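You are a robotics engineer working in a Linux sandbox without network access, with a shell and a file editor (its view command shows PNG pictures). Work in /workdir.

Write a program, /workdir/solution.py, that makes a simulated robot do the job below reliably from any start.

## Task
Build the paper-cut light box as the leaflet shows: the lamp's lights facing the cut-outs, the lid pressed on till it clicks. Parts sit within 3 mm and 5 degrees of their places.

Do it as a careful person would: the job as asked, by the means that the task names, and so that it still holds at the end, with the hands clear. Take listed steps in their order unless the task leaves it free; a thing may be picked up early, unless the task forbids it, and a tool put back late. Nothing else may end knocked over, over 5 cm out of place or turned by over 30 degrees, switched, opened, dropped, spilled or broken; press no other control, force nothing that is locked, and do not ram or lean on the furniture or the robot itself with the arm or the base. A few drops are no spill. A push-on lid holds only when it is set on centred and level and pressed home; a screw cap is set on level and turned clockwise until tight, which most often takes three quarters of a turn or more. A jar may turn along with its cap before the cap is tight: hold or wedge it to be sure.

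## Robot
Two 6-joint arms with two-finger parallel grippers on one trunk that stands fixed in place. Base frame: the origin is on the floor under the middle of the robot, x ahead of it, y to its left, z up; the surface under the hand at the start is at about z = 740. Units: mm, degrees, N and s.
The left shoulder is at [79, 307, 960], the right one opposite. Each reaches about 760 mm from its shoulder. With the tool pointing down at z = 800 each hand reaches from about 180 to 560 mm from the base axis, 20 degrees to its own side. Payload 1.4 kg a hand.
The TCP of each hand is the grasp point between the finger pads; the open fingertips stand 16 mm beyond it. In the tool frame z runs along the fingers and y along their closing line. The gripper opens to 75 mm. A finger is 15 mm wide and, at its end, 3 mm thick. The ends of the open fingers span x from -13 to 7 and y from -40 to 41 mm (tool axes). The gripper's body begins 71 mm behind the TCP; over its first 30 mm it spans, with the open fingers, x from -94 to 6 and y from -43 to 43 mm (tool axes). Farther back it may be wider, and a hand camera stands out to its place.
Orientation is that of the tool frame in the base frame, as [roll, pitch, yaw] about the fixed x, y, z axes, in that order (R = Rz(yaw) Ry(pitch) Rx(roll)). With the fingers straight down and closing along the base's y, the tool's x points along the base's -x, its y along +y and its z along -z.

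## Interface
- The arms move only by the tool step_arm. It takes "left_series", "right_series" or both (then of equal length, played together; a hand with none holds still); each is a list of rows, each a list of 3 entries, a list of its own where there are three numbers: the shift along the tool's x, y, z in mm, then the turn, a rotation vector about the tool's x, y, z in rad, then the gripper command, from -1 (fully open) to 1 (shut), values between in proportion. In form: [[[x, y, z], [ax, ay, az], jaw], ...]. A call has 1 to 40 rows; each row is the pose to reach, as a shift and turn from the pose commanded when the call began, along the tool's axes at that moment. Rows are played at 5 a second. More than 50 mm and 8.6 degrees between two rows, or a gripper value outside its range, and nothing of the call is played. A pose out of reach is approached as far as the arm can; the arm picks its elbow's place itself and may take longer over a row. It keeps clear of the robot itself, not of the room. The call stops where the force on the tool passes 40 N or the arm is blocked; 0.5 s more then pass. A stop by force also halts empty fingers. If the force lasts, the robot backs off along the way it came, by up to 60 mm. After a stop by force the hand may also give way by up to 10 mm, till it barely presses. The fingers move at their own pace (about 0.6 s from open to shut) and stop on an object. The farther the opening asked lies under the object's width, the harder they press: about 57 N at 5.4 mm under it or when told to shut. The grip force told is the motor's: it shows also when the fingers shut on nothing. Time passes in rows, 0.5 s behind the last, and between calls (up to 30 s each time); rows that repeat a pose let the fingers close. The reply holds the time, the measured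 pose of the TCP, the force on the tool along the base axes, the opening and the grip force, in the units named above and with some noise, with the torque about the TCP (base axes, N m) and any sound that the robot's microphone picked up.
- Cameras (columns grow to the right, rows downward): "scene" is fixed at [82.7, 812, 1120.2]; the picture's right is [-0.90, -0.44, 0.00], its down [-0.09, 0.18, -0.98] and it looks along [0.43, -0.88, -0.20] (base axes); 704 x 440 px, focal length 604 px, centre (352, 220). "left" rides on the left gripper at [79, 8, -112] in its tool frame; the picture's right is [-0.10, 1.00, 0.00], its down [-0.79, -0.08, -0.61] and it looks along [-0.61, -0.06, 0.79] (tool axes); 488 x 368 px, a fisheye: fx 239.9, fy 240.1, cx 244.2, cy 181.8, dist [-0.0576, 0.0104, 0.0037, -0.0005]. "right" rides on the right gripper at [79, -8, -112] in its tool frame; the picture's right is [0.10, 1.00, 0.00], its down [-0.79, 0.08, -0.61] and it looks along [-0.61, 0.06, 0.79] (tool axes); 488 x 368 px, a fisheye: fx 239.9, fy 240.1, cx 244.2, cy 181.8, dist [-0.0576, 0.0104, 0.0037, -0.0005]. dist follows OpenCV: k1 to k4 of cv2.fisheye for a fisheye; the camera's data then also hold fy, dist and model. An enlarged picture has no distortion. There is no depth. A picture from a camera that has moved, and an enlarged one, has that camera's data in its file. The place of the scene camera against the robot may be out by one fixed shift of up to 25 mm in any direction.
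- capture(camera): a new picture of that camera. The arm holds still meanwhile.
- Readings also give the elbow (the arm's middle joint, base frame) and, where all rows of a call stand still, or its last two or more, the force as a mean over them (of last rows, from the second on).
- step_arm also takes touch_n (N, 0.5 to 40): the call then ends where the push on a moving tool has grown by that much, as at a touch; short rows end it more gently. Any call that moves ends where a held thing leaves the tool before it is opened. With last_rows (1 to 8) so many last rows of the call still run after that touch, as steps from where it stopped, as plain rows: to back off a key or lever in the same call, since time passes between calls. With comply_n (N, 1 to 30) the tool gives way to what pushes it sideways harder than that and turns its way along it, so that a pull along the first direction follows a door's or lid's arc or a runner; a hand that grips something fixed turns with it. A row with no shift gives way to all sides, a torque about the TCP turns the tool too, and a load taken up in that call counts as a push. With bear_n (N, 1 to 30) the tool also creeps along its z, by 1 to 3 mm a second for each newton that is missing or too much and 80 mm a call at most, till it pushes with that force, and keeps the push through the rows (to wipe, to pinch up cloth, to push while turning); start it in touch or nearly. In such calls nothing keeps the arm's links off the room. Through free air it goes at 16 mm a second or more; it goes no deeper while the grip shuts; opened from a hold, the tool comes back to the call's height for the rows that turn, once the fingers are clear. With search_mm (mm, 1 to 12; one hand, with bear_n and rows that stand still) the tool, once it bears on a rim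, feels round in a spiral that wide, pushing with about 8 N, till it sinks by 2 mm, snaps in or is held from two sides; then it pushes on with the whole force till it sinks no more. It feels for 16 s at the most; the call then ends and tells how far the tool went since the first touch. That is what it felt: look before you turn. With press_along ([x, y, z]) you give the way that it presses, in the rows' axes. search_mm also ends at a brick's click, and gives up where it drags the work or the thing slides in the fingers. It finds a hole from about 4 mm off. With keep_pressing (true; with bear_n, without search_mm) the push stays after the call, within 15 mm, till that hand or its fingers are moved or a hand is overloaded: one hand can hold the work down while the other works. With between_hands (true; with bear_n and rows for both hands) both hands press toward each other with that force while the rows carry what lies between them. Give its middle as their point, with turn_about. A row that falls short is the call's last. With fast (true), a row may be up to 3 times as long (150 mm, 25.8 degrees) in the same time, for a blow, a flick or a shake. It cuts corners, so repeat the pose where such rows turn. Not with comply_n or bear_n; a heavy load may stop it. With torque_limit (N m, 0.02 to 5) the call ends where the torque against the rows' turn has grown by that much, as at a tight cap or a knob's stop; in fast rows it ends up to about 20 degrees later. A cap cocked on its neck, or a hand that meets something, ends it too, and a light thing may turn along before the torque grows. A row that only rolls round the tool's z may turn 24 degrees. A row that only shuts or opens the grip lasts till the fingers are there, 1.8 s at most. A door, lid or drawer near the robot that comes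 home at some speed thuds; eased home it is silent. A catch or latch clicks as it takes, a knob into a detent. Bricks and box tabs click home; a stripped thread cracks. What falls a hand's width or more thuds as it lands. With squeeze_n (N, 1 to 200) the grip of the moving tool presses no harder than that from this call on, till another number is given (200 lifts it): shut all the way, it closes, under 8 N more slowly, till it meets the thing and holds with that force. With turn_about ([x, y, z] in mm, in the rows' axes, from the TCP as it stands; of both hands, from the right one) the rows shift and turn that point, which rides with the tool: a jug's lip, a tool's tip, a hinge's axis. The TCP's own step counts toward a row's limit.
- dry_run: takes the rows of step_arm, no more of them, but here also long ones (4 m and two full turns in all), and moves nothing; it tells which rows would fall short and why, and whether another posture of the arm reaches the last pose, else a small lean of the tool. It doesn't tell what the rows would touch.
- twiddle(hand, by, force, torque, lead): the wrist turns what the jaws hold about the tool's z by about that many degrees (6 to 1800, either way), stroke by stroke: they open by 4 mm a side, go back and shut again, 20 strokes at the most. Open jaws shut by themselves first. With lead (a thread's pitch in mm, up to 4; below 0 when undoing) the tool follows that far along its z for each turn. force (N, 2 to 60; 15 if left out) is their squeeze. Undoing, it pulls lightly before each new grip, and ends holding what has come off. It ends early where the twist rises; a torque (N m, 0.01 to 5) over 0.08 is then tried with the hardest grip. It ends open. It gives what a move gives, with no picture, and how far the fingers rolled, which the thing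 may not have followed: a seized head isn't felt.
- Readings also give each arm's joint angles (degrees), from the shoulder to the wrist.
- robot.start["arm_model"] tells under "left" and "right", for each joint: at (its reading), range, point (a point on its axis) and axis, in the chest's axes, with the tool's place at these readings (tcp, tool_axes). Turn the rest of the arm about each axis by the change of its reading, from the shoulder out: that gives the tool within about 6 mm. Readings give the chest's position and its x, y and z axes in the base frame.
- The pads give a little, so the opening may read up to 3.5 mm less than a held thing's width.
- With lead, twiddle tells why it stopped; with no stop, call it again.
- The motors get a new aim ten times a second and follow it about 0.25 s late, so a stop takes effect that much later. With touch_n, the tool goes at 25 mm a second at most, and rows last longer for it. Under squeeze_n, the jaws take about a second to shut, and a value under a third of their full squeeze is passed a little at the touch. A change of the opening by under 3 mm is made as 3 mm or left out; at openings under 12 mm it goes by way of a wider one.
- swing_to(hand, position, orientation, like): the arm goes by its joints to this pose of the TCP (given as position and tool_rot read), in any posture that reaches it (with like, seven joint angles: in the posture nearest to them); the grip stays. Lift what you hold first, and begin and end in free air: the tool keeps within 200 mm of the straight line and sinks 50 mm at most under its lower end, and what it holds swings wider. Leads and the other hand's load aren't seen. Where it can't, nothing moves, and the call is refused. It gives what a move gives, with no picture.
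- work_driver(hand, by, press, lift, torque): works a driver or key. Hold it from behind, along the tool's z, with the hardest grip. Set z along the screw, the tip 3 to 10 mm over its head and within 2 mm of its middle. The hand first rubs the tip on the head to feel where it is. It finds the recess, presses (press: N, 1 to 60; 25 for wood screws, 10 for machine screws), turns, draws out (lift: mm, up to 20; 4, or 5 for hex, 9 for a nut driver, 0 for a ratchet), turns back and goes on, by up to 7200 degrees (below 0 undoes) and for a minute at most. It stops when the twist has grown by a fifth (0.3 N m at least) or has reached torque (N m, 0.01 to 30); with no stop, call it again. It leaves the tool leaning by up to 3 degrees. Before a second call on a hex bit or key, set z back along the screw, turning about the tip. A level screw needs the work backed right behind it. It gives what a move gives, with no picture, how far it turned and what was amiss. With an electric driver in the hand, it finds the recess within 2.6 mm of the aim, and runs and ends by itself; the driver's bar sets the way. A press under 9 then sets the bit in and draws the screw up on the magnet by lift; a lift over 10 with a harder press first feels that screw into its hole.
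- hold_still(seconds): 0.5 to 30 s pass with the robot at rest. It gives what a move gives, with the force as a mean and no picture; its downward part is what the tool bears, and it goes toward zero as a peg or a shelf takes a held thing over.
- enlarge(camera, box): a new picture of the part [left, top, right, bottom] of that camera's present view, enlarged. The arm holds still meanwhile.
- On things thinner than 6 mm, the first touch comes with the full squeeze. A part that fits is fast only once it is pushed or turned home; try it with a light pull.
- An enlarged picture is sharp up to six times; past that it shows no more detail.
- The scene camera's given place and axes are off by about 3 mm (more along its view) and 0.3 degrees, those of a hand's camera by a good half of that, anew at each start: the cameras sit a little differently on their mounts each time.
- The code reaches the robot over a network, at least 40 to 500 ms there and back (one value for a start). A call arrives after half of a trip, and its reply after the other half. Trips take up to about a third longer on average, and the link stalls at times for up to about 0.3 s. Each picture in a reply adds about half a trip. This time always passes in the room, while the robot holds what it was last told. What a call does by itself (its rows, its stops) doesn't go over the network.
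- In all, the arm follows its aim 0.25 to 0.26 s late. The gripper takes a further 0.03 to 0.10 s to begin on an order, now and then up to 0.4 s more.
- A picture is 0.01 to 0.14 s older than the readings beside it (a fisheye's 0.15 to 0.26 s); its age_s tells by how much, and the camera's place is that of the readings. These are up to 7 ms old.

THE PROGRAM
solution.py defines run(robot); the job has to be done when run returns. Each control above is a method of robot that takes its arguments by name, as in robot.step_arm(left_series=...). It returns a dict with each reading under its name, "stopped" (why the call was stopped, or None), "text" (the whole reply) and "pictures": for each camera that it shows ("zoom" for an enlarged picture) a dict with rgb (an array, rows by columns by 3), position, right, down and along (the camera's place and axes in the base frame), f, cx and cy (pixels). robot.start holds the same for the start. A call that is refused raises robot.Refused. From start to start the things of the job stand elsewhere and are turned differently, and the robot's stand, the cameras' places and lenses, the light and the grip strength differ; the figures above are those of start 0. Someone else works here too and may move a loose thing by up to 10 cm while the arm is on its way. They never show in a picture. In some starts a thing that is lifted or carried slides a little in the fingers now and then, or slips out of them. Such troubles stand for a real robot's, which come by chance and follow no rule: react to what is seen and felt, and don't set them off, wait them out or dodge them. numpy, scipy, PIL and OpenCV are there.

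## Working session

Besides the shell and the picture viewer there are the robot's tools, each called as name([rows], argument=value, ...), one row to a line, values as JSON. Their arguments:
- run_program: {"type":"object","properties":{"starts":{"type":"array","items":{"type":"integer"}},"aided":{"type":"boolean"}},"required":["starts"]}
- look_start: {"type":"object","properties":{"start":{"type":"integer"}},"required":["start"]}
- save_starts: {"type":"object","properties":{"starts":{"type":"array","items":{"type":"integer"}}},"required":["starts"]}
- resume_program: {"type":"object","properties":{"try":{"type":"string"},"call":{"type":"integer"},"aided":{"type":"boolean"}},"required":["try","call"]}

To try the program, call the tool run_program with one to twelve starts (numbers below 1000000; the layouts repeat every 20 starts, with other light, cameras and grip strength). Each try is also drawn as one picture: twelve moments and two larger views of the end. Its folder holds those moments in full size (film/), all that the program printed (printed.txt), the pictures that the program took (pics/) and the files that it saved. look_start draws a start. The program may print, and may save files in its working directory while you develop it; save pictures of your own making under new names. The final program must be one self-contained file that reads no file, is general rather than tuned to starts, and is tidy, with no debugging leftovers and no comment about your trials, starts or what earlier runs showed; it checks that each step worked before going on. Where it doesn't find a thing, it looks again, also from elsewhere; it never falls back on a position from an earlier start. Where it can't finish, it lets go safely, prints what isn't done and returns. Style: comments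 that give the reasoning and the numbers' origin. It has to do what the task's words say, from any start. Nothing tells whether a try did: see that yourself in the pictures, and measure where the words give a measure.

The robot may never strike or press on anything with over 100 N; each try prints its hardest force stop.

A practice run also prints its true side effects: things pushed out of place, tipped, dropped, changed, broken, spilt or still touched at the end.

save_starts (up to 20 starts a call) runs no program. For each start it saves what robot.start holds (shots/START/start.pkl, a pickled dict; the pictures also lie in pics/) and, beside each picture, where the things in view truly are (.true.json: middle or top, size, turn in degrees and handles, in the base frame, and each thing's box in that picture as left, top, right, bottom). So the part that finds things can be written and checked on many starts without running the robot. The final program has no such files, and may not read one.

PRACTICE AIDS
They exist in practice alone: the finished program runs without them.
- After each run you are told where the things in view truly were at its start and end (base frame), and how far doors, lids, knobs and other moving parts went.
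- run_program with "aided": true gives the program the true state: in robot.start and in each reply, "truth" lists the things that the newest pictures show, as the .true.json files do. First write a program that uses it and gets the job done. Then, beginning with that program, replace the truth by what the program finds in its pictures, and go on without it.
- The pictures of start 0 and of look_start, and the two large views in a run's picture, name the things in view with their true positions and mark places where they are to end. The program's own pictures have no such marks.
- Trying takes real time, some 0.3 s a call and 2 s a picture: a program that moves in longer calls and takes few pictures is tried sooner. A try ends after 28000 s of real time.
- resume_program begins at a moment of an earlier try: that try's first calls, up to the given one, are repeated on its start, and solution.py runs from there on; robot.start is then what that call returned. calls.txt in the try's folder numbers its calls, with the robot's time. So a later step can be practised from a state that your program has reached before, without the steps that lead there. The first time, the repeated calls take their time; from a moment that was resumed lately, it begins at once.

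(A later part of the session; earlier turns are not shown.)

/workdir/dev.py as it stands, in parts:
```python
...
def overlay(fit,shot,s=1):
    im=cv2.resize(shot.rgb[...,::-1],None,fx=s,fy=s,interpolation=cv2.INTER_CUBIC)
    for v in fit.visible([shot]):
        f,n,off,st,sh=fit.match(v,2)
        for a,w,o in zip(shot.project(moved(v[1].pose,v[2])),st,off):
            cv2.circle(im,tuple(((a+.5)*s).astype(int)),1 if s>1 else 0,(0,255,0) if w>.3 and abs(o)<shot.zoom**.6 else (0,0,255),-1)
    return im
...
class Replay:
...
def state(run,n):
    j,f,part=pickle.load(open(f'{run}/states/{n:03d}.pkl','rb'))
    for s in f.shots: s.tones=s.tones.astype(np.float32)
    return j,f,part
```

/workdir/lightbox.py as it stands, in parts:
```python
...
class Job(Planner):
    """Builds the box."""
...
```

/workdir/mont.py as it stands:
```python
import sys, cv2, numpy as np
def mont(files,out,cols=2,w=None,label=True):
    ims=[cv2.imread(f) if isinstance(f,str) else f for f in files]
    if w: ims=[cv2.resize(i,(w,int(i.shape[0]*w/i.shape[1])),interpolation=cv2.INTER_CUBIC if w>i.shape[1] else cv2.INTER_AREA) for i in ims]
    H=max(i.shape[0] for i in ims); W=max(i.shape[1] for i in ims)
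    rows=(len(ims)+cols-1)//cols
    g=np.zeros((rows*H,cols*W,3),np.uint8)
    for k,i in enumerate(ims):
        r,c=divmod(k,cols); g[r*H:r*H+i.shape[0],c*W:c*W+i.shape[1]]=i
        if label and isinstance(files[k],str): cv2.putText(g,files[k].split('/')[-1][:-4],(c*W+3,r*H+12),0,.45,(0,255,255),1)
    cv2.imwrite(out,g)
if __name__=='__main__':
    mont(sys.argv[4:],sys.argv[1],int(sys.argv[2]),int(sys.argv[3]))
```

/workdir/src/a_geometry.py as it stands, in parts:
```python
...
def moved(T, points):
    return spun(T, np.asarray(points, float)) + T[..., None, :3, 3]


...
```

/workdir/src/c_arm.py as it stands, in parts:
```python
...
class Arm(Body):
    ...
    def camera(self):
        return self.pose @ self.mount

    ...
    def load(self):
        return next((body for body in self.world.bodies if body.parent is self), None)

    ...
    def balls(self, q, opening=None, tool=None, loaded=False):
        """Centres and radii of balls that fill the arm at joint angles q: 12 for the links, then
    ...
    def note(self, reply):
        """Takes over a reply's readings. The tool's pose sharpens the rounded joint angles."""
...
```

```bash
cd /workdir && for s in 200 215; do echo ---- $s; sed -n '/== lid/,$p' runs/018_start$s/dev.txt | grep -v "settle\|press" | cut -c1-190 | head -60; done
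```

```text
---- 200
== lid t=2039 c330 right th -6.5 cam top tcp [ 1.1 -0.9 35.8]
   [62 c333] r brd 0.81 frm 0.87 [59.9 -0.9  0.1] anc [673] part 0.80/149 at [-86.4 -43.5   0.    0.    0.  -37.3] th -5.7 cam top tcp [ 2.2  2.1 70.6] n [43.2  7.1] w 60.2
   [63 c335] r brd 0.90 frm 0.85 [59.8 -0.9  0. ] anc [503] part 0.81/148 at [-86.3 -43.5   0.    0.    0.  -37.3] th -6.2 cam top tcp [ 0.7 -0.6 51.1] n [43.4  7.4] w 60.2
   [64 c338] r brd 0.92 frm 0.80 [59.7 -0.9  0. ] anc [396] part 0.84/148 at [-86.4 -43.3   0.    0.    0.  -37.4] th -6.2 cam top tcp [ 0.5 -0.5 34.8] n [43.4  8.4] w 60.2
  grip right 0 -> 23.0 c339
   [65 c349] lr brd 0.83 frm 0.80 [60.5 -0.4  0. ] anc [534, 298] part 0.78/516 seat [ -5.3  -1.5 130.6  -0.3   0.7  -0.2] th -6.0 cam top tcp [ 0.5 -0.8 33.9] n [43.5  8. ] w 23.0 ERR [-0.1
   [66 c355] lr brd 0.82 frm 0.81 [61.6 -1.2 -0. ] anc [370, 211] part 0.81/519 seat [ -1.8   3.7 120.9   0.5  -0.5   0.1] th -6.2 cam top tcp [ 0.5 -0.6 34. ] n [43.5  8.3] w 23.0 ERR [-1.9
   [67 c362] lr brd 0.82 frm 0.79 [61.5 -1.5 -0. ] anc [466, 205] part 0.80/515 seat [  1.5   0.4 121.8   1.   -0.5  -0.1] th -6.3 cam top tcp [ 0.8 -0.5 34.1] n [43.5  8.2] w 23.0 ERR [-2.7
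  FAIL dip
  dip [  3.7   0.5 116.4   0.6   0.   -0.3] c366
   [68 c373] lr brd 0.82 frm 0.74 [60.5 -1.1  0.1] anc [669, 198] part 0.82/509 seat [  4.1   0.6 134.5   0.   -0.6  -0.5] th -5.8 cam top tcp [ 0.8 -0.4 34.1] n [43.9  7.6] w 23.0 ERR [-1.1
   [69 c378] lr brd 0.81 frm 0.76 [60.6 -1.   0.1] anc [465, 203] part 0.87/487 seat [  1.    1.5 121.9   0.6  -0.7   0.1] th -5.7 cam top tcp [ 0.8 -0.5 34.2] n [43.9  7.5] w 23.0 ERR [-1.3
  FAIL dip
  dip [  1.8   2.4 116.7  -0.1  -0.1   0.2] c382
   [70 c388] lr brd 0.82 frm 0.75 [61.1 -0.3  0.3] anc [679, 201] part 0.80/487 seat [  1.9   0.6 133.6  -0.3  -0.2  -0.1] th -5.4 cam top tcp [ 0.8 -0.7 34.1] n [44.   7.2] w 23.0 ERR [-0.2
   [71 c394] lr brd 0.83 frm 0.76 [61.  -0.   0.2] anc [510, 214] part 0.78/486 seat [  0.5   1.3 120.9   0.3  -0.5   0.1] th -5.5 cam top tcp [ 0.8 -0.6 34.1] n [44.   7.2] w 23.0 ERR [-0.6
  FAIL dip
  dip [  0.5   0.7 116.1  -0.2   0.3   0.1] c398
   [72 c404] lr brd 0.80 frm 0.74 [60.8 -0.5  0.2] anc [740, 205] part 0.79/514 seat [  0.    1.4 134.5  -0.6   0.   -0.1] th -5.2 cam top tcp [ 0.8 -0.7 34.1] n [44.2  7. ] w 23.0 ERR [-1. 
   [73 c409] lr brd 0.81 frm 0.74 [60.7 -0.5  0.2] anc [551, 210] part 0.79/516 seat [  1.3   0.7 121.2   0.5  -0.8  -0.2] th -5.3 cam top tcp [ 0.8 -0.6 34. ] n [44.2  7. ] w 23.0 ERR [-1. 
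  FAIL dip
  dip [  1.3  -0.1 116.3  -0.   -0.4  -0.2] c413
Trying again, because the lid does not go into its place.
   [74 c420] r brd 0.89 frm 0.85 [60.6 -0.5  0.1] anc [448] part 0.91/143 at [-82.3 -41.8  27.1   0.1  -0.  -37.6] th -4.9 cam top tcp [ 0.5 -0.8 33.7] n [44.4  6.7] w 23.0
   [75 c423] r brd 0.91 frm 0.84 [60.6 -0.5  0.1] anc [391] part 0.93/144 at [-86.  -43.6  21.3  -0.   -0.  -37.5] th -4.8 cam top tcp [ 0.5 -0.8 33.7] n [44.4  6.6] w 23.0
   [76 c424] r brd 0.91 frm 0.84 [60.5 -0.5  0.1] anc [390] part 0.93/144 at [-86.  -43.5  21.3  -0.1  -0.1 -37.5] th -4.8 cam top tcp [ 0.6 -0.9 33.7] n [44.4  6.6] w 23.0
  grip right 60 -> 59.8 c426
   [77 c431] lr brd 0.11 frm 0.69 [60.5 -0.5  0. ] anc [0, 86]
== lid t=2415 c435 right th -9.8 cam top tcp [ 0.7 -0.6 35.9]
   [78 c437] r brd 0.67 frm 0.55 [60.4 -0.5 -0. ] anc [581] part 0.83/148 at [-86.7 -42.5   0.    0.    0.  -37.4] th -9.4 cam top tcp [ 8.7  5.4 74.9] n [42.2 11.1] w 59.8
   [79 c440] r brd 0.91 frm 0.85 [60.3 -0.5 -0. ] anc [479] part 0.77/147 at [-85.8 -43.    0.    0.    0.  -37.3] th -10.6 cam top tcp [ 2.   0.6 50.8] n [42.7 10.1] w 59.8
   [80 c445] r brd 0.93 frm 0.83 [60.2 -0.5 -0.1] anc [394] part 0.77/149 at [-85.8 -42.8   0.    0.    0.  -37.4] th -9.7 cam top tcp [ 0.8 -0.8 36.5] n [42.9 11. ] w 59.8
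  grip right 0 -> 23.0 c446
   [81 c456] lr brd 0.77 frm 0.60 [60.2  4.1  0.4] anc [582, 208] part 0.84/464 seat [  0.   -3.3 131.6  -0.7   1.   -0.7] th -9.2 cam top tcp [ 1.2 -1.1 35.5] n [43.1 11. ] w 23.0 ERR [-0.6
   [82 c465] lr brd 0.77 frm 0.61 [60.3  5.4  0. ] anc [401, 215] part 0.80/463 seat [ -0.2   0.7 119.6   0.4  -1.2   0.3] th -9.4 cam top tcp [ 1.7 -0.3 34.8] n [43.4 10.1] w 23.0 ERR [-0.4
   [83 c473] lr brd 0.79 frm 0.60 [60.2  5.9  0.2] anc [451, 207] part 0.78/458 seat [  1.1   0.7 121.8   0.8  -1.1  -0.2] th -9.4 cam top tcp [ 1.4 -0.5 35.1] n [43.3 10.6] w 23.0 ERR [-0.1
  FAIL dip
  dip [  0.1   0.4 116.7   0.4  -0.7  -0.1] c477
   [84 c483] lr brd 0.84 frm 0.58 [60.9  7.2  0.1] anc [552, 207] part 0.84/501 seat [  0.7  -3.6 132.4   0.2   0.3  -0.3] th -9.1 cam top tcp [ 1.2 -1.1 35.5] n [43.3 11.1] w 23.0 ERR [-0.1
   [85 c491] lr brd 0.84 frm 0.56 [60.6  9.5 -0.6] anc [379, 216] part 0.83/471 seat [  1.1  -1.9 118.9   0.6  -0.8   0.5] th -9.1 cam top tcp [ 1.2 -1.2 35.7] n [43.3 11.1] w 23.0 ERR [  0.
   [86 c501] lr brd 0.84 frm 0.54 [60.6  9.9 -0.5] anc [374, 212] part 0.82/464 seat [  0.5  -0.1 120.4   0.4  -1.6  -0. ] th -9.2 cam top tcp [ 1.2 -1.1 35.7] n [43.4 11.1] w 23.0 ERR [  0.
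  FAIL dip
  dip [  0.9  -1.1 114.9  -0.2  -1.2   0. ] c505
   [87 c511] lr brd 0.81 frm 0.58 [60.8  7.9 -0.1] anc [747, 198] part 0.78/414 seat [  0.9   1.7 135.    1.1   0.1  -0.8] th -10.4 cam top tcp [ 1.  -0.7 35.6] n [43.3 12.4] w 23.0 ERR [ 0.
   [88 c517] lr brd 0.80 frm 0.58 [61.   5.7 -0.3] anc [515, 213] part 0.75/519 seat [  1.    1.5 122.    0.6  -1.1   0.2] th -10.6 cam top tcp [ 1.2  0.5 34.8] n [43.4 11.9] w 23.0 ERR [-1.
  FAIL dip
  dip [  1.5  -0.3 116.8   0.2  -0.7   0. ] c521
   [89 c527] lr brd 0.81 frm 0.51 [60.9  7.8 -0.1] anc [641, 213] part 0.84/493 seat [  1.7  -2.  134.2  -0.    0.1  -0.1] th -10.1 cam top tcp [ 1.  -1.  35.5] n [43.4 12.3] w 23.0 ERR [ 0.
   [90 c532] lr brd 0.81 frm 0.56 [61.1  7.1 -0.2] anc [438, 221] part 0.79/442 seat [  1.   -0.5 120.5   0.5  -1.5   0.1] th -10.4 cam top tcp [ 1.5  0.7 34.5] n [43.7 11.3] w 23.0 ERR [-0.
   [91 c542] lr brd 0.80 frm 0.53 [61.1  7.3 -0.5] anc [439, 215] part 0.74/441 seat [  1.9   0.3 122.1   0.8  -2.    0.2] th -10.5 cam top tcp [ 1.6  1.3 34.1] n [43.8 11. ] w 23.0 ERR [ 0.
   [92 c551] lr brd 0.80 frm 0.52 [61.   7.1 -0.4] anc [423, 216] part 0.72/446 seat [  1.4   0.9 120.8   0.6  -2.1  -0.2] th -10.6 cam top tcp [ 1.9  2.  33.6] n [44.  10.4] w 23.0 ERR [ 0.
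  FAIL dip
  dip [  2.4  -0.8 117.1   0.3  -1.9  -0.4] c555
Trying again, because the lid does not go into its place.
   [93 c562] r brd 0.65 frm 0.83 [61.1  7.1 -0.4] anc [452] part 0.90/143 at [-79.4 -30.5  28.1  -0.4   1.4 -37.9] th -9.2 cam top tcp [ 1.3 -1.9 35.1] n [43.7 11.5] w 23.0
   [94 c566] r brd 0.69 frm 0.86 [61.1  7.1 -0.4] anc [387] part 0.92/142 at [-85.6 -42.4  22.2  -0.2   0.4 -37.5] th -9.4 cam top tcp [ 1.1 -1.6 35.1] n [43.6 11.9] w 23.0
   [95 c567] r brd 0.71 frm 0.86 [61.1  7.1 -0.4] anc [391] part 0.92/142 at [-85.6 -42.4  22.2  -0.1   0.4 -37.5] th -9.4 cam top tcp [ 1.1 -1.6 35.2] n [43.6 11.9] w 23.0
  grip right 60 -> 59.8 c569
   [96 c574] lr brd 0.13 frm 0.70 [61.4  7.1 -0.2] anc [0, 96]
== lid t=2813 c578 right th 7.6 cam low tcp [-3.4 -2.  34.6]
---- 215
== lid t=2089 c320 right th -9.8 cam top tcp [ 0.7 -0.6 35.9]
   [63 c326] r brd 0.75 frm 0.87 [60.4 -1.1 -0.1] anc [324] part 0.77/150 at [-109.5   24.     0.     0.     0.   -12.7] th -8.1 cam top tcp [-1.3  4.3 74.8] n [42.5 11.3] w 60.4
   [64 c331] r brd 0.66 frm 0.90 [60.2 -1.1 -0.1] anc [313] part 0.89/147 at [-109.7   23.9    0.     0.     0.   -12.8] th -9.2 cam top tcp [-0.4  0.5 49.7] n [42.3 10.9] w 60.4
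   [65 c333] r brd 0.67 frm 0.90 [60.1 -1.2 -0.2] anc [302] part 0.88/149 at [-109.8   23.9    0.     0.    -0.   -12.8] th -9.8 cam top tcp [ 0.3 -1.4 35.6] n [42.5 11.1] w 60.4
  grip right 0 -> 23.1 c334
   [66 c342] lr brd 0.86 frm 0.78 [60.5 -1.  -0.1] anc [541, 286] part 0.80/511 seat [ -5.3   1.4 130.3   0.2   0.5  -0.3] th -9.6 cam top tcp [ 0.2 -2.8 35.2] n [42.8 10.5] w 23.1 ERR [-0.1
   [67 c348] lr brd 0.87 frm 0.80 [60.8 -1.2 -0.1] anc [443, 222] part 0.84/489 seat [ -0.9   1.7 119.8   0.4  -0.5  -0.1] th -9.6 cam top tcp [-0.  -2.7 35.2] n [42.8 10.8] w 23.1 ERR [-1.1
   [68 c354] lr brd 0.86 frm 0.80 [60.9 -1.3 -0.1] anc [442, 222] part 0.82/485 seat [  1.4   0.2 121.1  -0.1  -1.2  -0.1] th -9.6 cam top tcp [ 0.  -2.7 35.2] n [42.8 10.8] w 23.1 ERR [-1. 
  FAIL dip
  dip [  1.6  -0.7 116.4  -0.4  -0.8  -0.2] c358
   [69 c364] lr brd 0.85 frm 0.73 [60.4 -1.  -0.1] anc [511, 214] part 0.80/506 seat [  1.2  -1.  132.6  -0.5  -0.7  -0.2] th -9.6 cam top tcp [ 0.  -2.7 35.2] n [42.9 10.8] w 23.1 ERR [-0.1
   [70 c370] lr brd 0.85 frm 0.79 [60.8 -1.2 -0.1] anc [421, 220] part 0.81/501 seat [  1.    1.2 120.9   0.2  -0.7  -0. ] th -9.6 cam top tcp [ 0.1 -2.7 35.2] n [42.9 10.7] w 23.1 ERR [-0.2
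  FAIL dip
  dip [  0.7   0.3 115.8  -0.2  -0.2  -0.1] c374
   [71 c380] lr brd 0.87 frm 0.78 [60.8 -1.  -0.1] anc [533, 214] part 0.82/507 seat [ -0.8  -0.5 132.9  -0.4   0.2  -0.1] th -9.5 cam top tcp [ 0.  -2.7 35.2] n [43.  10.8] w 23.1 ERR [-0.7
   [72 c386] lr brd 0.86 frm 0.80 [61.3 -1.  -0.3] anc [425, 221] part 0.80/508 seat [  0.   -0.1 122.1  -0.2  -0.9   0. ] th -9.3 cam top tcp [ 0.  -2.8 35.1] n [43.  10.8] w 23.1 ERR [-1.2
   [73 c391] lr brd 0.85 frm 0.81 [61.6 -1.1 -0.3] anc [422, 212] part 0.78/509 seat [  0.9   1.6 121.6   0.5  -0.8   0. ] th -9.4 cam top tcp [ 0.1 -2.8 35.2] n [43.  10.7] w 23.1 ERR [-1.3
  FAIL dip
  dip [ -0.    0.8 116.4   0.1  -0.3   0. ] c395
   [74 c401] lr brd 0.83 frm 0.72 [61.3 -0.9 -0.1] anc [674, 207] part 0.79/517 seat [ -0.6  -0.9 134.2  -0.1  -0.1  -0.4] th -9.3 cam top tcp [ 0.1 -2.7 35.2] n [43.1 10.6] w 23.1 ERR [-1.6
   [75 c406] lr brd 0.82 frm 0.72 [61.3 -0.8 -0.1] anc [433, 216] part 0.83/516 seat [  0.9   0.8 118.9   0.4  -0.4  -0. ] th -9.2 cam top tcp [ 0.1 -2.7 35.1] n [43.2 10.5] w 23.1 ERR [-1.2
  FAIL dip
  dip [ -0.   -0.2 115.1  -0.    0.1  -0. ] c410
Trying again, because the lid does not go into its place.
   [76 c416] r brd 0.74 frm 0.92 [61.3 -0.8 -0.1] anc [204] part 0.94/142 at [-109.6   24.8   33.2   -0.6   -0.1  -12.6] th -8.2 cam top tcp [-0.  -3.5 34.7] n [43.5 10.2] w 23.1
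   [77 c418] r brd 0.74 frm 0.92 [61.3 -0.8 -0.1] anc [194] part 0.93/143 at [-109.9   24.8   21.4   -0.3   -0.6  -13.3] th -8.1 cam top tcp [ 0.  -3.6 34.6] n [43.5 10.1] w 23.1
   [78 c420] r brd 0.76 frm 0.92 [61.2 -0.9 -0.1] anc [195] part 0.93/143 at [-109.7   25.    21.5   -0.3   -0.7  -13.1] th -8.1 cam top tcp [ 0.  -3.5 34.6] n [43.5 10.1] w 23.1
  grip right 60 -> 60.1 c422
   [79 c427] lr brd 0.91 frm 0.61 [61.2 -0.8  0.1] anc [38, 59]
== lid t=2455 c427 right th -6.5 cam top tcp [ 1.1 -0.9 35.8]
   [80 c430] r brd 0.75 frm 0.89 [61.  -0.8  0.1] anc [336] part 0.76/150 at [-110.1   24.3    0.     0.     0.   -12.6] th -6.8 cam top tcp [ 1.7 -3.2 71.9] n [43.2  8.2] w 60.1
   [81 c432] r brd 0.67 frm 0.88 [60.8 -0.8  0.1] anc [321] part 0.89/147 at [-110.1   25.     0.     0.     0.   -12.7] th -6.4 cam top tcp [ 1.6 -1.3 51.8] n [43.2  8.4] w 60.1
   [82 c434] r brd 0.70 frm 0.89 [60.7 -0.8  0.1] anc [300] part 0.87/149 at [-110.3   25.     0.     0.     0.   -12.8] th -6.3 cam top tcp [-0.2 -0.3 35.8] n [43.3  7.7] w 60.1
  grip right 0 -> 23.1 c435
   [83 c443] lr brd 0.83 frm 0.77 [60.8 -0.9 -0.2] anc [480, 385] part 0.77/517 seat [ -4.3   1.  129.4  -0.3   0.1   0.4] th -6.1 cam top tcp [-0.6 -2.1 35.1] n [43.5  6.7] w 23.1 ERR [-0.2
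   [84 c456] lr brd 0.82 frm 0.73 [61.2 -1.  -0.1] anc [414, 206] part 0.80/514 seat [ -0.6   1.3 123.2   0.3  -0.5  -0. ] th -6.3 cam top tcp [-0.8 -2.  35.1] n [43.5  7.1] w 23.1 ERR [-0.8
   [85 c463] lr brd 0.80 frm 0.71 [61.2 -0.8 -0.1] anc [404, 202] part 0.81/512 seat [  0.4   1.  121.7   0.7  -0.3   0.1] th -6.3 cam top tcp [-0.9 -1.9 35.1] n [43.5  7.2] w 23.1 ERR [-1.7
  FAIL dip
  dip [ -0.9  -0.  115.6   0.1   0.2   0. ] c467
   [86 c473] lr brd 0.83 frm 0.78 [60.4 -0.5 -0. ] anc [622, 204] part 0.79/511 seat [ -0.7  -1.3 134.1  -0.3  -0.2  -0.1] th -5.9 cam top tcp [ 0.2 -1.9 35.4] n [43.8  6.4] w 23.1 ERR [-0.8
   [87 c480] lr brd 0.82 frm 0.82 [61.1 -0.2 -0.2] anc [533, 204] part 0.83/499 seat [  1.    1.3 121.1   0.3  -0.7  -0.1] th -5.8 cam top tcp [-0.8 -2.1 35. ] n [43.8  6.7] w 23.1 ERR [-1.2
  dip [ -0.6  -0.1 112.8  -0.3   0.2  -0.1] c482
   [88 c484] lr brd 0.80 frm 0.84 [61.9 -1.2 -0.1] anc [223, 131] part 0.84/237 seat [ -0.1   0.1 112.9  -0.2   0.8  -0.2] th -5.5 cam top tcp [-1.5 -2.3 34.6] n [43.8  6.9] w 23.1 ERR [0.2 
   TEXT 490 heard: snap
  grip right 54 -> 54.1 c492
   [89 c497] lr brd 0.72 frm 0.78 [60.3 -0.3 -0. ] anc [665, 526] part 0.74/538 seat [ -0.1   0.3 110.7  -0.2  -0.3  -0. ] ERR [-0.1  0.4  0.7]
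== slide to 509 c500
   [90 c503] l brd 0.90 frm 0.94 [60.3 -0.4 -0. ] anc [143]
   [91 c505] l brd 0.80 frm 0.47 [60.3 -0.4 -0. ] anc [125]
    search frame 0.00
   [92 c508] l brd 0.80 frm 0.00 [60.3 -0.4 -0. ] anc [114]
  grip left 0 -> 22.4 c509
   [93 c512] r brd 0.75 frm 0.91 [60.3 -0.3 -0. ] anc [121]
   [94 c514] r brd 0.75 frm 0.39 [60.3 -0.3 -0. ] anc [106]
    search frame 0.00
   [95 c516] r brd 0.73 frm 0.00 [60.3 -0.3 -0. ] anc [96]
  grip right 0 -> 22.4 c518
  board moved [69.57 -0.62  0.    0.    0.   -0.  ]
  grip left 58.8 -> 58.7 c531
  grip right 58.8 -> 58.7 c532
```

```bash
cd /workdir && for d in runs/018_* runs/017_*; do echo "-- $d"; sed -n '/== lid/,$p' $d/dev.txt | grep -B2 "^  dip" | grep -v "settle\|FAIL\|^--" | head -4 | sed -e 's/brd [0-9.]* //' -e 's/cam //' -e 's/tcp \[[^]]*\]//' -e 's/  */ /g' | cut -c1-170; done
```

```text
-- runs/018_start200
 [67 c362] lr frm 0.79 [61.5 -1.5 -0. ] anc [466, 205] part 0.80/515 seat [ 1.5 0.4 121.8 1. -0.5 -0.1] th -6.3 top n [43.5 8.2] w 23.0 ERR [-2.7 1.9 1.8] BIG
 dip [ 3.7 0.5 116.4 0.6 0. -0.3] c366
 [69 c378] lr frm 0.76 [60.6 -1. 0.1] anc [465, 203] part 0.87/487 seat [ 1. 1.5 121.9 0.6 -0.7 0.1] th -5.7 top n [43.9 7.5] w 23.0 ERR [-1.3 1.2 0.9]
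 dip [ 1.8 2.4 116.7 -0.1 -0.1 0.2] c382
-- runs/018_start201
 [57 c274] lr frm 0.74 [60.5 -0.1 0. ] anc [454, 457] part 0.79/540 seat [ 0.2 0.5 122. 0.2 -0.7 -0.1] th 10.6 low n [-46.5 17.4] w 23.0 ERR [-1.1 -0.5 -0. ]
 dip [ -0.7 -0.8 111.6 -0.4 0.3 -0.2] c277
-- runs/018_start202
 [60 c311] lr frm 0.76 [60.4 0.7 -0.2] anc [488, 447] part 0.78/544 seat [ 1.7 -1.2 122.1 -0.4 -0.5 0.1] th -7.4 low n [-47.9 12.3] w 23.2 ERR [0.4 0.9 0.1]
 dip [ 0.4 0.2 114.8 0. 0.4 0.1] c315
 [62 c334] lr frm 0.78 [60.4 0.5 -0.2] anc [490, 498] part 0.78/522 seat [ 1.9 -0.2 120.8 -0.1 -0.9 0.1] th -7.6 low n [-47.8 12.2] w 23.2 ERR [0.5 0.8 0.8]
 dip [ -0. 1. 111.5 0.3 0.3 0.2] c337
-- runs/018_start203
 [71 c393] lr frm 0.73 [60.4 -1.5 -0.2] anc [144, 440] part 0.77/501 seat [ 0.8 -0.7 120.2 0.2 -0.8 0.2] th -19.3 low n [-18.9 6.3] w 23.0 ERR [0.5 0.3 0.2]
 dip [ -0.5 -0.7 113.2 0.6 -0. 0.2] c395
 [75 c415] lr frm 0.72 [60.2 -0.5 -0.1] anc [105, 445] part 0.77/515 seat [ 0.9 0.1 120.9 -0.2 -0.7 -0. ] th -18.9 low n [-18.8 6.2] w 23.0 ERR [0.6 0.1 0.9]
 dip [ 0.1 0.5 112.4 0.3 0.1 -0. ] c418
-- runs/018_start204
 [69 c368] lr frm 0.79 [60.4 0.1 0.1] anc [530, 454] part 0.81/556 seat [ -0.7 0.6 119.7 0.4 1.2 -0.1] th 7.1 low n [ 50.6 -18.3] w 23.0 ERR [-0.6 0.5 1.7]
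 dip [ 0.1 -0.5 113.3 0.1 0.5 -0. ] c370
-- runs/018_start205
 [61 c314] lr frm 0.77 [60.7 0. 0.1] anc [435, 115] part 0.76/490 seat [ 0.7 0.8 119.7 0.1 -0.8 0.1] th 10.2 low n [-9.7 0.5] w 22.7 ERR [-0.6 0.7 0.7]
 dip [ -1.1 0.9 112.1 -0.5 -0.1 0.2] c316
-- runs/018_start206
 [69 c385] lr frm 0.83 [56.9 -1.6 -0.4] anc [570, 325] part 0.77/546 seat [ 0.2 -1. 120.6 0.1 -0.4 0. ] th -0.3 low n [-52.1 23.8] w 22.9 ERR [ 0.1 -1.1 1.6]
 dip [ -0.4 -0.4 112.3 0.5 0.2 0.1] c389
-- runs/018_start208
 [60 c316] lr frm 0.78 [60.4 0.8 0.3] anc [502, 477] part 0.85/572 seat [ 1. -0.7 120.7 -0.6 -0.7 -0.2] th -11.0 low n [-44.9 15.6] w 22.6 ERR [-0.3 -0.4 0.7]
 dip [ 1. 0.4 115.2 -0.2 -0.1 -0.1] c320
 [62 c334] lr frm 0.79 [60.4 -0.5 0.3] anc [492, 402] part 0.82/572 seat [ 1.4 -1.3 121.4 -0.3 -0.5 -0.2] th -11.1 low n [-44.8 15.7] w 22.6 ERR [ 0.3 -0.2 0.4]
 dip [ -0.9 -0.8 112.3 0.3 0.4 -0.3] c336
-- runs/018_start210
 [60 c313] lr frm 0.85 [60.8 0.3 0.1] anc [485, 146] part 0.79/520 seat [ 2.1 0.2 120.8 0.9 -1.7 -0.1] th 5.6 low n [-28.3 2.2] w 23.1 ERR [-0.5 -0.1 0.8]
 dip [ 0.4 0.3 111.7 0.4 -0.6 -0.3] c316
-- runs/018_start213
-- runs/018_start215
 [68 c354] lr frm 0.80 [60.9 -1.3 -0.1] anc [442, 222] part 0.82/485 seat [ 1.4 0.2 121.1 -0.1 -1.2 -0.1] th -9.6 top n [42.8 10.8] w 23.1 ERR [-1. 2.3 1.1] BIG
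 dip [ 1.6 -0.7 116.4 -0.4 -0.8 -0.2] c358
 [70 c370] lr frm 0.79 [60.8 -1.2 -0.1] anc [421, 220] part 0.81/501 seat [ 1. 1.2 120.9 0.2 -0.7 -0. ] th -9.6 top n [42.9 10.7] w 23.1 ERR [-0.2 2.2 0.9]
 dip [ 0.7 0.3 115.8 -0.2 -0.2 -0.1] c374
-- runs/018_start217
 [68 c364] lr frm 0.83 [60.8 0.9 -0. ] anc [222, 408] part 0.82/482 seat [ 1.9 0.5 123. -0.5 -0.8 0. ] th 9.0 top n [44.5 11.8] w 23.2 ERR [-0.3 -1.4 1. ]
 dip [ 1.3 1. 115.8 0.1 -0.3 0. ] c368
 [71 c388] lr frm 0.80 [60.9 0.8 -0. ] anc [226, 482] part 0.81/496 seat [ 0.9 -0.7 120.1 -0.8 -1.1 0.1] th 8.9 top n [44.6 11.8] w 23.2 ERR [-1.4 -1.5 1.1]
 dip [ -0.4 -0.8 112.2 0.2 -0.4 -0.1] c391
-- runs/017_start100
-- runs/017_start101
-- runs/017_start103
-- runs/017_start104
-- runs/017_start106
-- runs/017_start107
-- runs/017_start110
-- runs/017_start114
-- runs/017_start115
-- runs/017_start116
-- runs/017_start117
-- runs/017_start119sed: can't read runs/017_start100/dev.txt: No such file or directory
sed: can't read runs/017_start101/dev.txt: No such file or directory
sed: can't read runs/017_start103/dev.txt: No such file or directory
sed: can't read runs/017_start104/dev.txt: No such file or directory
sed: can't read runs/017_start106/dev.txt: No such file or directory
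sed: can't read runs/017_start107/dev.txt: No such file or directory
sed: can't read runs/017_start110/dev.txt: No such file or directory
sed: can't read runs/017_start114/dev.txt: No such file or directory
sed: can't read runs/017_start115/dev.txt: No such file or directory
sed: can't read runs/017_start116/dev.txt: No such file or directory
sed: can't read runs/017_start117/dev.txt: No such file or directory
sed: can't read runs/017_start119/dev.txt: No such file or directory
```

```bash
cd /workdir && cat > t38.py <<'E'
from dev import *
run,n=sys.argv[1],int(sys.argv[2])
j,f,part=state(run,n)
ims=[]
for s in f.shots:
    if s.dist is None:
        ims+= [cv2.resize(s.rgb[...,::-1],None,fx=1.6,fy=1.6,interpolation=cv2.INTER_CUBIC), overlay(f,s,1.6)]
    else: print(s.arm.name,'eye in frame',moved(inv(j.frame.pose),[s.arm.camera[:3,3]]))
mont(ims,'pics/z.png',2)
E
python t38.py runs/018_start200 67
```

```text
left eye in frame [[-186.26  236.39  246.21]]
right eye in frame [[ 49.53 -34.2  281.03]]
```

View /workdir/pics/z.png

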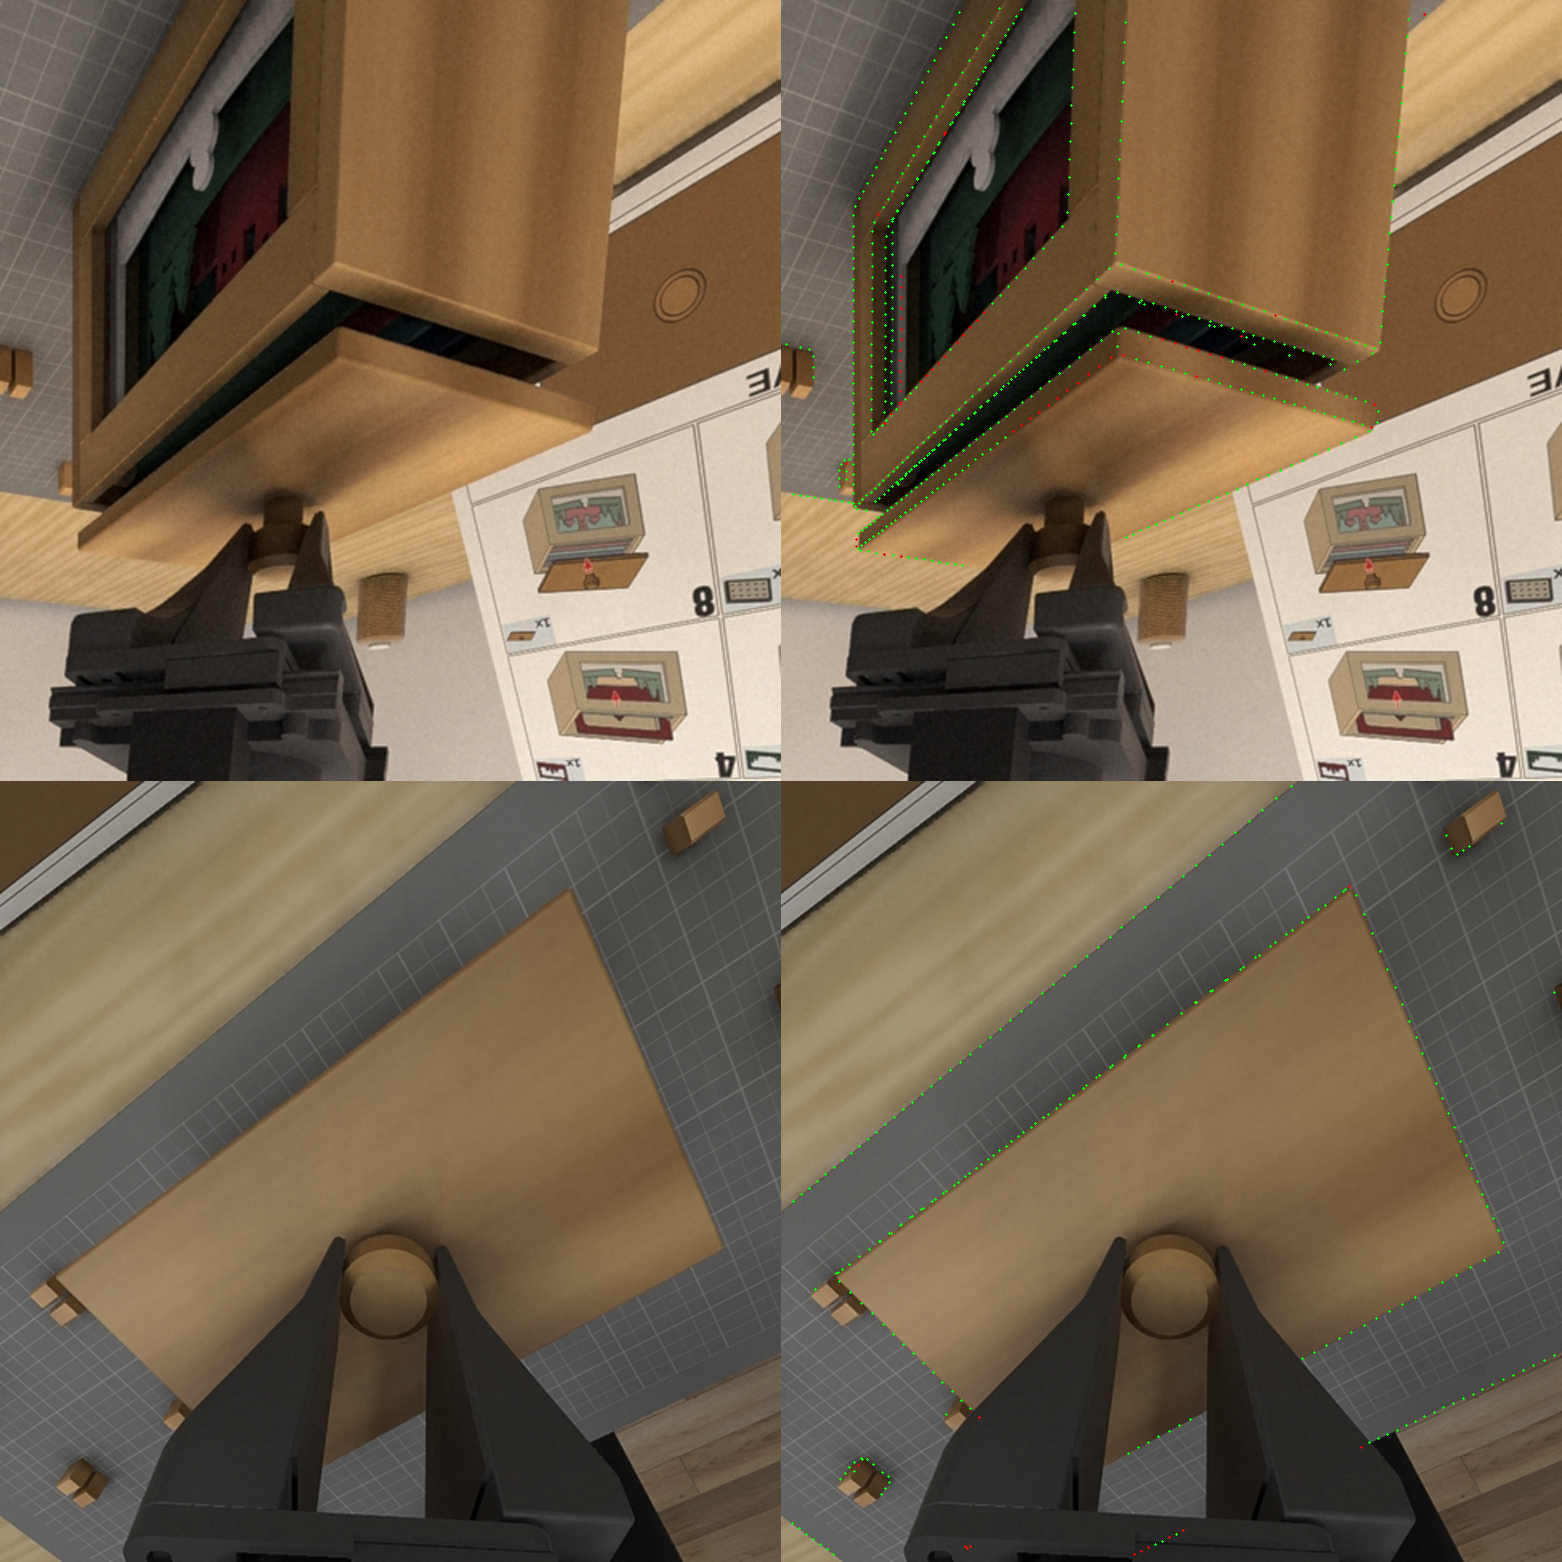

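```bash
cd /workdir && cat > t39.py <<'E'
import pickle,glob,re,collections
C=collections.Counter(); ex={}
for p in sorted(glob.glob('runs/01[678]_*/log.pkl')):
    L=pickle.load(open(p,'rb'))
    for i,(n,k,o) in enumerate(L):
        for l in o.get('text','').split('\n'):
            key=re.sub(r'-?[\d.]+','#',l)[:230]
            C[key]+=1; ex.setdefault(key,(p[5:-8],i,l[:330],o.get('stopped'),[x for x in o if not x.startswith(('left_','right_'))]))
for k,c in C.most_common():
    if not k.startswith(('left_','right_','chest','time_s')): print(c,ex[k])
E
python t39.py | cut -c1-620
```

```text
2890 ('016_start0', 2, "right joints allow a turn about the tool's z of: [110.0, -130.0]", None, ['stopped', 'text', 'time_s', "right joints allow a turn about the tool's z of", 'chest position', 'chest axes', 'pictures'])
2522 ('016_start0', 3, 'taken', None, ['stopped', 'text', 'taken', 'pictures'])
1961 ('016_start0', 1, "left joints allow a turn about the tool's z of: [130.0, -110.0]", None, ['stopped', 'text', 'time_s', "left joints allow a turn about the tool's z of", 'chest position', 'chest axes', 'pictures'])
1242 ('016_start0', 25, '2.55 times; it has an f, cx and cy of its own', None, ['stopped', 'text', '2.55 times; it has an f, cx and cy of its own', 'pictures'])
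25 ('018_start213', 79, "right hand out of reach, approached as far as the arm can: row 4 (row 4: the arm would meet the robot's body; short by 21.0 mm and 4.0 degrees)", None, ['stopped', 'text', 'time_s', 'right hand out of reach, approached as far as the arm can', "right joints allow a turn about the tool's z of", 'chest position', 'chest axes', 'truth', 'pictures'])
17 ('016_start0', 593, 'heard: snap', None, ['stopped', 'text', 'time_s', "right joints allow a turn about the tool's z of", 'chest position', 'chest axes', 'heard', 'pictures'])
9 ('018_start210', 260, 'right hand out of reach, approached as far as the arm can: row 1 (row 1: the arm would meet the other arm; short by 9.0 mm and 1.0 degrees)', None, ['stopped', 'text', 'time_s', 'right hand out of reach, approached as far as the arm can', "right joints allow a turn about the tool's z of", 'chest position', 'chest axes', 'truth', 'pictures'])
2 ('017_start110', 280, 'stopped in row 11 (right hand): the held thing left the tool; the commanded pose is now the measured one', 'stopped in row 11 (right hand): the held thing left the tool; the commanded pose is now the measured one', ['stopped', 'text', 'time_s', "right joints allow a turn about the tool's z of", 'chest position', 'chest axes', 'stopped in row 11 (right hand)', 'pictures'])
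1 ('016_start15', 22, 'heard: thud', None, ['stopped', 'text', 'time_s', "right joints allow a turn about the tool's z of", 'chest position', 'chest axes', 'heard', 'pictures'])
1 ('018_start200', 681, "left hand out of reach, approached as far as the arm can: row 1 (row 1: the arm can't take that pose from this posture; short by 0.0 mm and 3.0 degrees)", None, ['stopped', 'text', 'time_s', 'left hand out of reach, approached as far as the arm can', "left joints allow a turn about the tool's z of", 'chest position', 'chest axes', 'truth', 'pictures'])
```

```bash
cd /workdir && cat > t40.py <<'E'
from dev import *
def Q(o,n): return np.delete(o[n+'_joint angles'],2)
import glob
# least inter-arm clearance in each run, split by links / hands
for p in sorted(glob.glob('runs/01[78]_*/log.pkl')):
    r=Replay(p); j=Job(r); best={}
    for i,(n,k,o) in enumerate(r.log):
        if n!='step_arm': continue
        for a in j.arms: a.note(o)
        c,rr=j.arms[0].balls(j.arms[0].q); c2,r2=j.arms[1].balls(j.arms[1].q)
        D=norm(c[:,None]-c2,axis=-1)-rr[:,None]-r2
        for nm,d in (('LL',D[:12,:12]),('LH',np.r_[D[:12,12:].ravel(),D[12:,:12].ravel()]),('HH',D[12:,12:])):
            if d.min()<best.get(nm,(1e9,))[0]: best[nm]=(round(d.min()),i)
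        if 'out of reach' in o['text'] and '213' not in p:
            a,b=np.unravel_index(D.argmin(),D.shape); print('   GUARD',i,round(D.min()),a,b,Q(o,'left'),Q(o,'right'),list(k)[0],len(k[list(k)[0]]))
    print(p[5:-8],best)
E
python t40.py; grep -n "c25[0-9]\|c26[0-9]\|TEXT" runs/018_start210/dev.txt | cut -c1-200
```

```text
017_start100 {'LL': (119, 6), 'LH': (82, 6), 'HH': (60, 6)}
017_start101 {'LL': (175, 110), 'LH': (109, 111), 'HH': (50, 110)}
017_start103 {'LL': (151, 6), 'LH': (114, 6), 'HH': (123, 6)}
017_start104 {'LL': (196, 6), 'LH': (184, 6), 'HH': (139, 6)}
017_start106 {'LL': (131, 5), 'LH': (96, 5), 'HH': (127, 6)}
017_start107 {'LL': (102, 280), 'LH': (53, 306), 'HH': (38, 259)}
017_start110 {'LL': (134, 106), 'LH': (96, 106), 'HH': (41, 46)}
017_start114 {'LL': (68, 348), 'LH': (50, 348), 'HH': (40, 194)}
017_start115 {'LL': (263, 6), 'LH': (219, 6), 'HH': (173, 6)}
017_start116 {'LL': (228, 1), 'LH': (204, 1), 'HH': (194, 1)}
017_start117 {'LL': (157, 6), 'LH': (115, 6), 'HH': (117, 6)}
017_start119 {'LL': (123, 290), 'LH': (47, 290), 'HH': (34, 221)}
   GUARD 681 489 53 53 [ -4.5  38.9 120.5  30.7  56.6  83.3] [-29.9  44.8 107.6  45.7  65.8  56.2] left_series 5
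018_start200 {'LL': (30, 505), 'LH': (23, 535), 'HH': (24, 415)}
018_start201 {'LL': (95, 287), 'LH': (50, 284), 'HH': (50, 127)}
018_start202 {'LL': (101, 279), 'LH': (66, 279), 'HH': (39, 31)}
018_start203 {'LL': (97, 426), 'LH': (56, 376), 'HH': (36, 218)}
018_start204 {'LL': (100, 329), 'LH': (32, 329), 'HH': (28, 194)}
018_start205 {'LL': (79, 304), 'LH': (53, 324), 'HH': (36, 284)}
018_start206 {'LL': (97, 368), 'LH': (55, 372), 'HH': (36, 123)}
018_start208 {'LL': (66, 289), 'LH': (59, 342), 'HH': (29, 346)}
   GUARD 260 27 18 11 [ 33.4 -15.  121.2  30.1  88.7  52.6] [ 58.3  25.4 110.5  38.4  88.5 -26. ] right_series 8
018_start210 {'LL': (98, 275), 'LH': (27, 260), 'HH': (45, 275)}
018_start213 {'LL': (53, 71), 'LH': (18, 55), 'HH': (36, 55)}
018_start215 {'LL': (79, 493), 'LH': (46, 490), 'HH': (37, 137)}
018_start217 {'LL': (86, 325), 'LH': (53, 399), 'HH': (38, 401)}
114:   [51 c250] lr brd 0.80 frm 0.72 [59.1 -1.2  0.1] anc [408, 282] part 0.66/148 seat [ 1.3  0.4 41.5  0.8 -0.5  0.3] th 36.3 cam low tcp [-1.7  2.3 97. ] n [0.1 0.1] w 14.2 ERR [ 0.2 -0.3  1.4]
115:  grip right 28 -> 28.1 c251
116:   [52 c256] lr brd 0.88 frm 0.81 [60.3 -0.5  0.1] anc [1138, 1034] part 0.78/262 seat [ 1.1  0.1  8.6 -0.2 -0.4  0.2] ERR [0.  0.2 0.6]
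117:== lid t=1668 c256 right th 4.9 cam low tcp [-0.5 -3.  35.3]
120:   [53 c259] r brd 0.73 frm 0.54 [60.5 -0.6  0.1] anc [425] part 0.80/97 at [-86.6  86.4   0.    0.   -0.   -0. ] th 5.6 cam low tcp [  6.5 -92.   71.2] n [-9.7  0.8] w 60.1
121:   TEXT 260 right hand out of reach, approached as far as the arm can: row 1 (row 1: the arm would meet the other arm; short by 9.0 mm and 1.0 degrees)
123:== lid t=1725 c260 right th 4.3 cam low tcp [-1.5 -2.6 35.3]
124:   [54 c263] r brd 0.60 frm 0.66 [60.5 -0.6  0.1] anc [370] part 0.90/138 at [-86.7  87.1   0.    0.   -0.    0.2] th 4.1 cam low tcp [-0.3 -1.5 54.3] n [-28.3   2.6] w 60.1
126:   [55 c267] r brd 0.55 frm 0.61 [60.5 -0.6  0.1] anc [349] part 0.93/135 at [-86.8  87.3   0.    0.   -0.    0.1] th 4.1 cam low tcp [-1.2 -1.3 46.4] n [-28.9   2.8] w 60.1
144:   TEXT 323 heard: snap
```

```bash
cd /workdir && tail -32 runs/018_start200/dev.txt | cut -c1-210; python - <<'E'
from dev import *
L=pickle.load(open('runs/018_start200/log.pkl','rb'))
for i in range(674,686):
    n,k,o=L[i]
    if n=='step_arm': print(i,list(k)[0],len(k[list(k)[0]]),np.round(k[list(k)[0]][-1][0],1),np.degrees(k[list(k)[0]][-1][1]).round(1),round(k[list(k)[0]][-1][2],2),o['left_joint angles'],o['left_gripper_width'],o['left_wrist_force'],o['left_position'])
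E
```

```text
  press 18 [-4.78, -3.62, 15.79] [ 0.1  0.5  0.4 -0.4 -0.4  0. ]
   TEXT 648 heard: snap
  press 21 [-0.92, -1.82, 19.99] [ 0.1  0.6  0.5 -0.5 -0.5 -0. ]
  press 0 [8.35, 4.24, 3.62] [-0.1 -0.5 -0.2  0.1  0.3  0. ]
  grip right 54 -> 53.8 c650
   [106 c655] lr brd 0.83 frm 0.77 [60.2 -0.2 -0.1] anc [661, 757] part 0.85/569 seat [ -0.2  -0.1 110.2  -0.2  -0.   -0.2] ERR [-0.2 -0.   0.2]
== slide to 463 c657
   [107 c660] l brd 0.86 frm 0.92 [60.2 -0.3 -0.1] anc [141]
    settle 0.4->0.4 in 0 
    search frame 0.32
   [108 c662] l brd 0.80 frm 0.32 [60.2 -0.3 -0.1] anc [119]
    settle 0.3->0.3 in 0 
    search frame 0.00
   [109 c664] l brd 0.80 frm 0.00 [60.2 -0.3 -0.1] anc [110]
    settle 0.4->0.4 in 0 
  grip left 0 -> 22.4 c665
   [110 c668] r brd 0.82 frm 0.90 [60.2 -0.2 -0.1] anc [127]
    settle 1.2->0.5 in 1 
   [111 c671] r brd 0.76 frm 0.41 [60.2 -0.2 -0.1] anc [105]
    settle 0.8->0.8 in 0 
    search frame 0.00
   [112 c673] r brd 0.81 frm 0.00 [60.2 -0.2 -0.1] anc [105]
    settle 0.8->0.8 in 0 
  grip right 0 -> 22.4 c674
  board moved [18.12  0.6   0.    0.    0.    0.2 ]
   TEXT 681 left hand out of reach, approached as far as the arm can: row 1 (row 1: the arm can't take that pose from this posture; short by 0.0 mm and 3.0 degrees)
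  grip left 58.8 -> 58.9 c681
  grip right 58.8 -> 58.6 c682
    search frame 0.00
   [113 c684] lr brd 0.82 frm 0.00 [60.2 -0.2 -0.1] anc [104, 104]
board [449.63 -86.67 750.73   0.34   0.43  -1.06]
END time 3102 calls 689
674 right_series 5 [-0.  0.  0.] [0. 0. 0.] 1.0 [-4.8, 35.0, 0.0, 127.9, 24.0, 56.9, 83.5] 22.4 [1.8, -0.3, -2.2] [342.9, 195.9, 772.3]
675 left_series 6 [ -0.2 -10.9   0.1] [ 0.1 -0.1  0. ] 1.0 [-4.7, 36.0, 0.0, 126.2, 26.2, 56.8, 83.0] 22.7 [-6.8, -0.8, 2.2] [343.9, 195.6, 772.5]
676 right_series 6 [-1.  10.  -0.5] [ 0.2 -0.1  0.1] 1.0 [-4.7, 36.0, 0.0, 126.2, 26.2, 56.9, 83.0] 22.7 [-7.5, 0.3, 3.2] [344.1, 195.7, 772.5]
677 left_series 8 [  0.1 -10.4  -0.5] [ 0.  0. -0.] 1.0 [-4.7, 37.4, 0.0, 123.7, 29.7, 56.8, 82.6] 23.0 [-6.9, 0.6, 1.1] [345.0, 195.3, 772.2]
678 right_series 8 [ 0.3 10.6 -0. ] [-0.  0. -0.] 1.0 [-4.7, 37.4, 0.0, 123.5, 29.1, 56.8, 83.1] 22.7 [-6.7, 1.7, 0.6] [348.3, 195.7, 772.3]
679 left_series 10 [  0.1 -10.4  -0.5] [ 0.  0. -0.] 1.0 [-4.5, 38.9, 0.0, 120.5, 31.1, 56.8, 82.8] 23.0 [-5.0, 1.5, 1.8] [357.0, 194.9, 772.0]
680 right_series 8 [ 0.3 10.6 -0. ] [-0.  0. -0.] 1.0 [-4.5, 38.9, 0.0, 120.5, 30.4, 56.6, 83.3] 22.7 [-6.1, 0.2, 2.8] [360.0, 195.2, 772.2]
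681 left_series 5 [ 0.  0. -0.] [-0. -0. -0.] -0.57 [-4.5, 38.9, 0.0, 120.5, 30.7, 56.6, 83.3] 58.9 [-1.1, -0.6, -0.2] [358.9, 195.3, 772.2]
682 right_series 5 [-0.  0.  0.] [-0. -0.  0.] -0.57 [-4.5, 38.9, 0.0, 120.5, 30.7, 56.6, 83.3] 58.9 [-1.5, 0.5, -0.3] [359.0, 195.3, 772.2]
685 left_series 18 [ 65.7  18.7 -95.1] [-2.8  0.5 -1.4] -0.57 [-4.4, 25.3, 0.0, 109.3, 59.2, 56.6, 83.2] 58.9 [6.0, 0.7, -0.8] [368.7, 195.6, 887.6]
```

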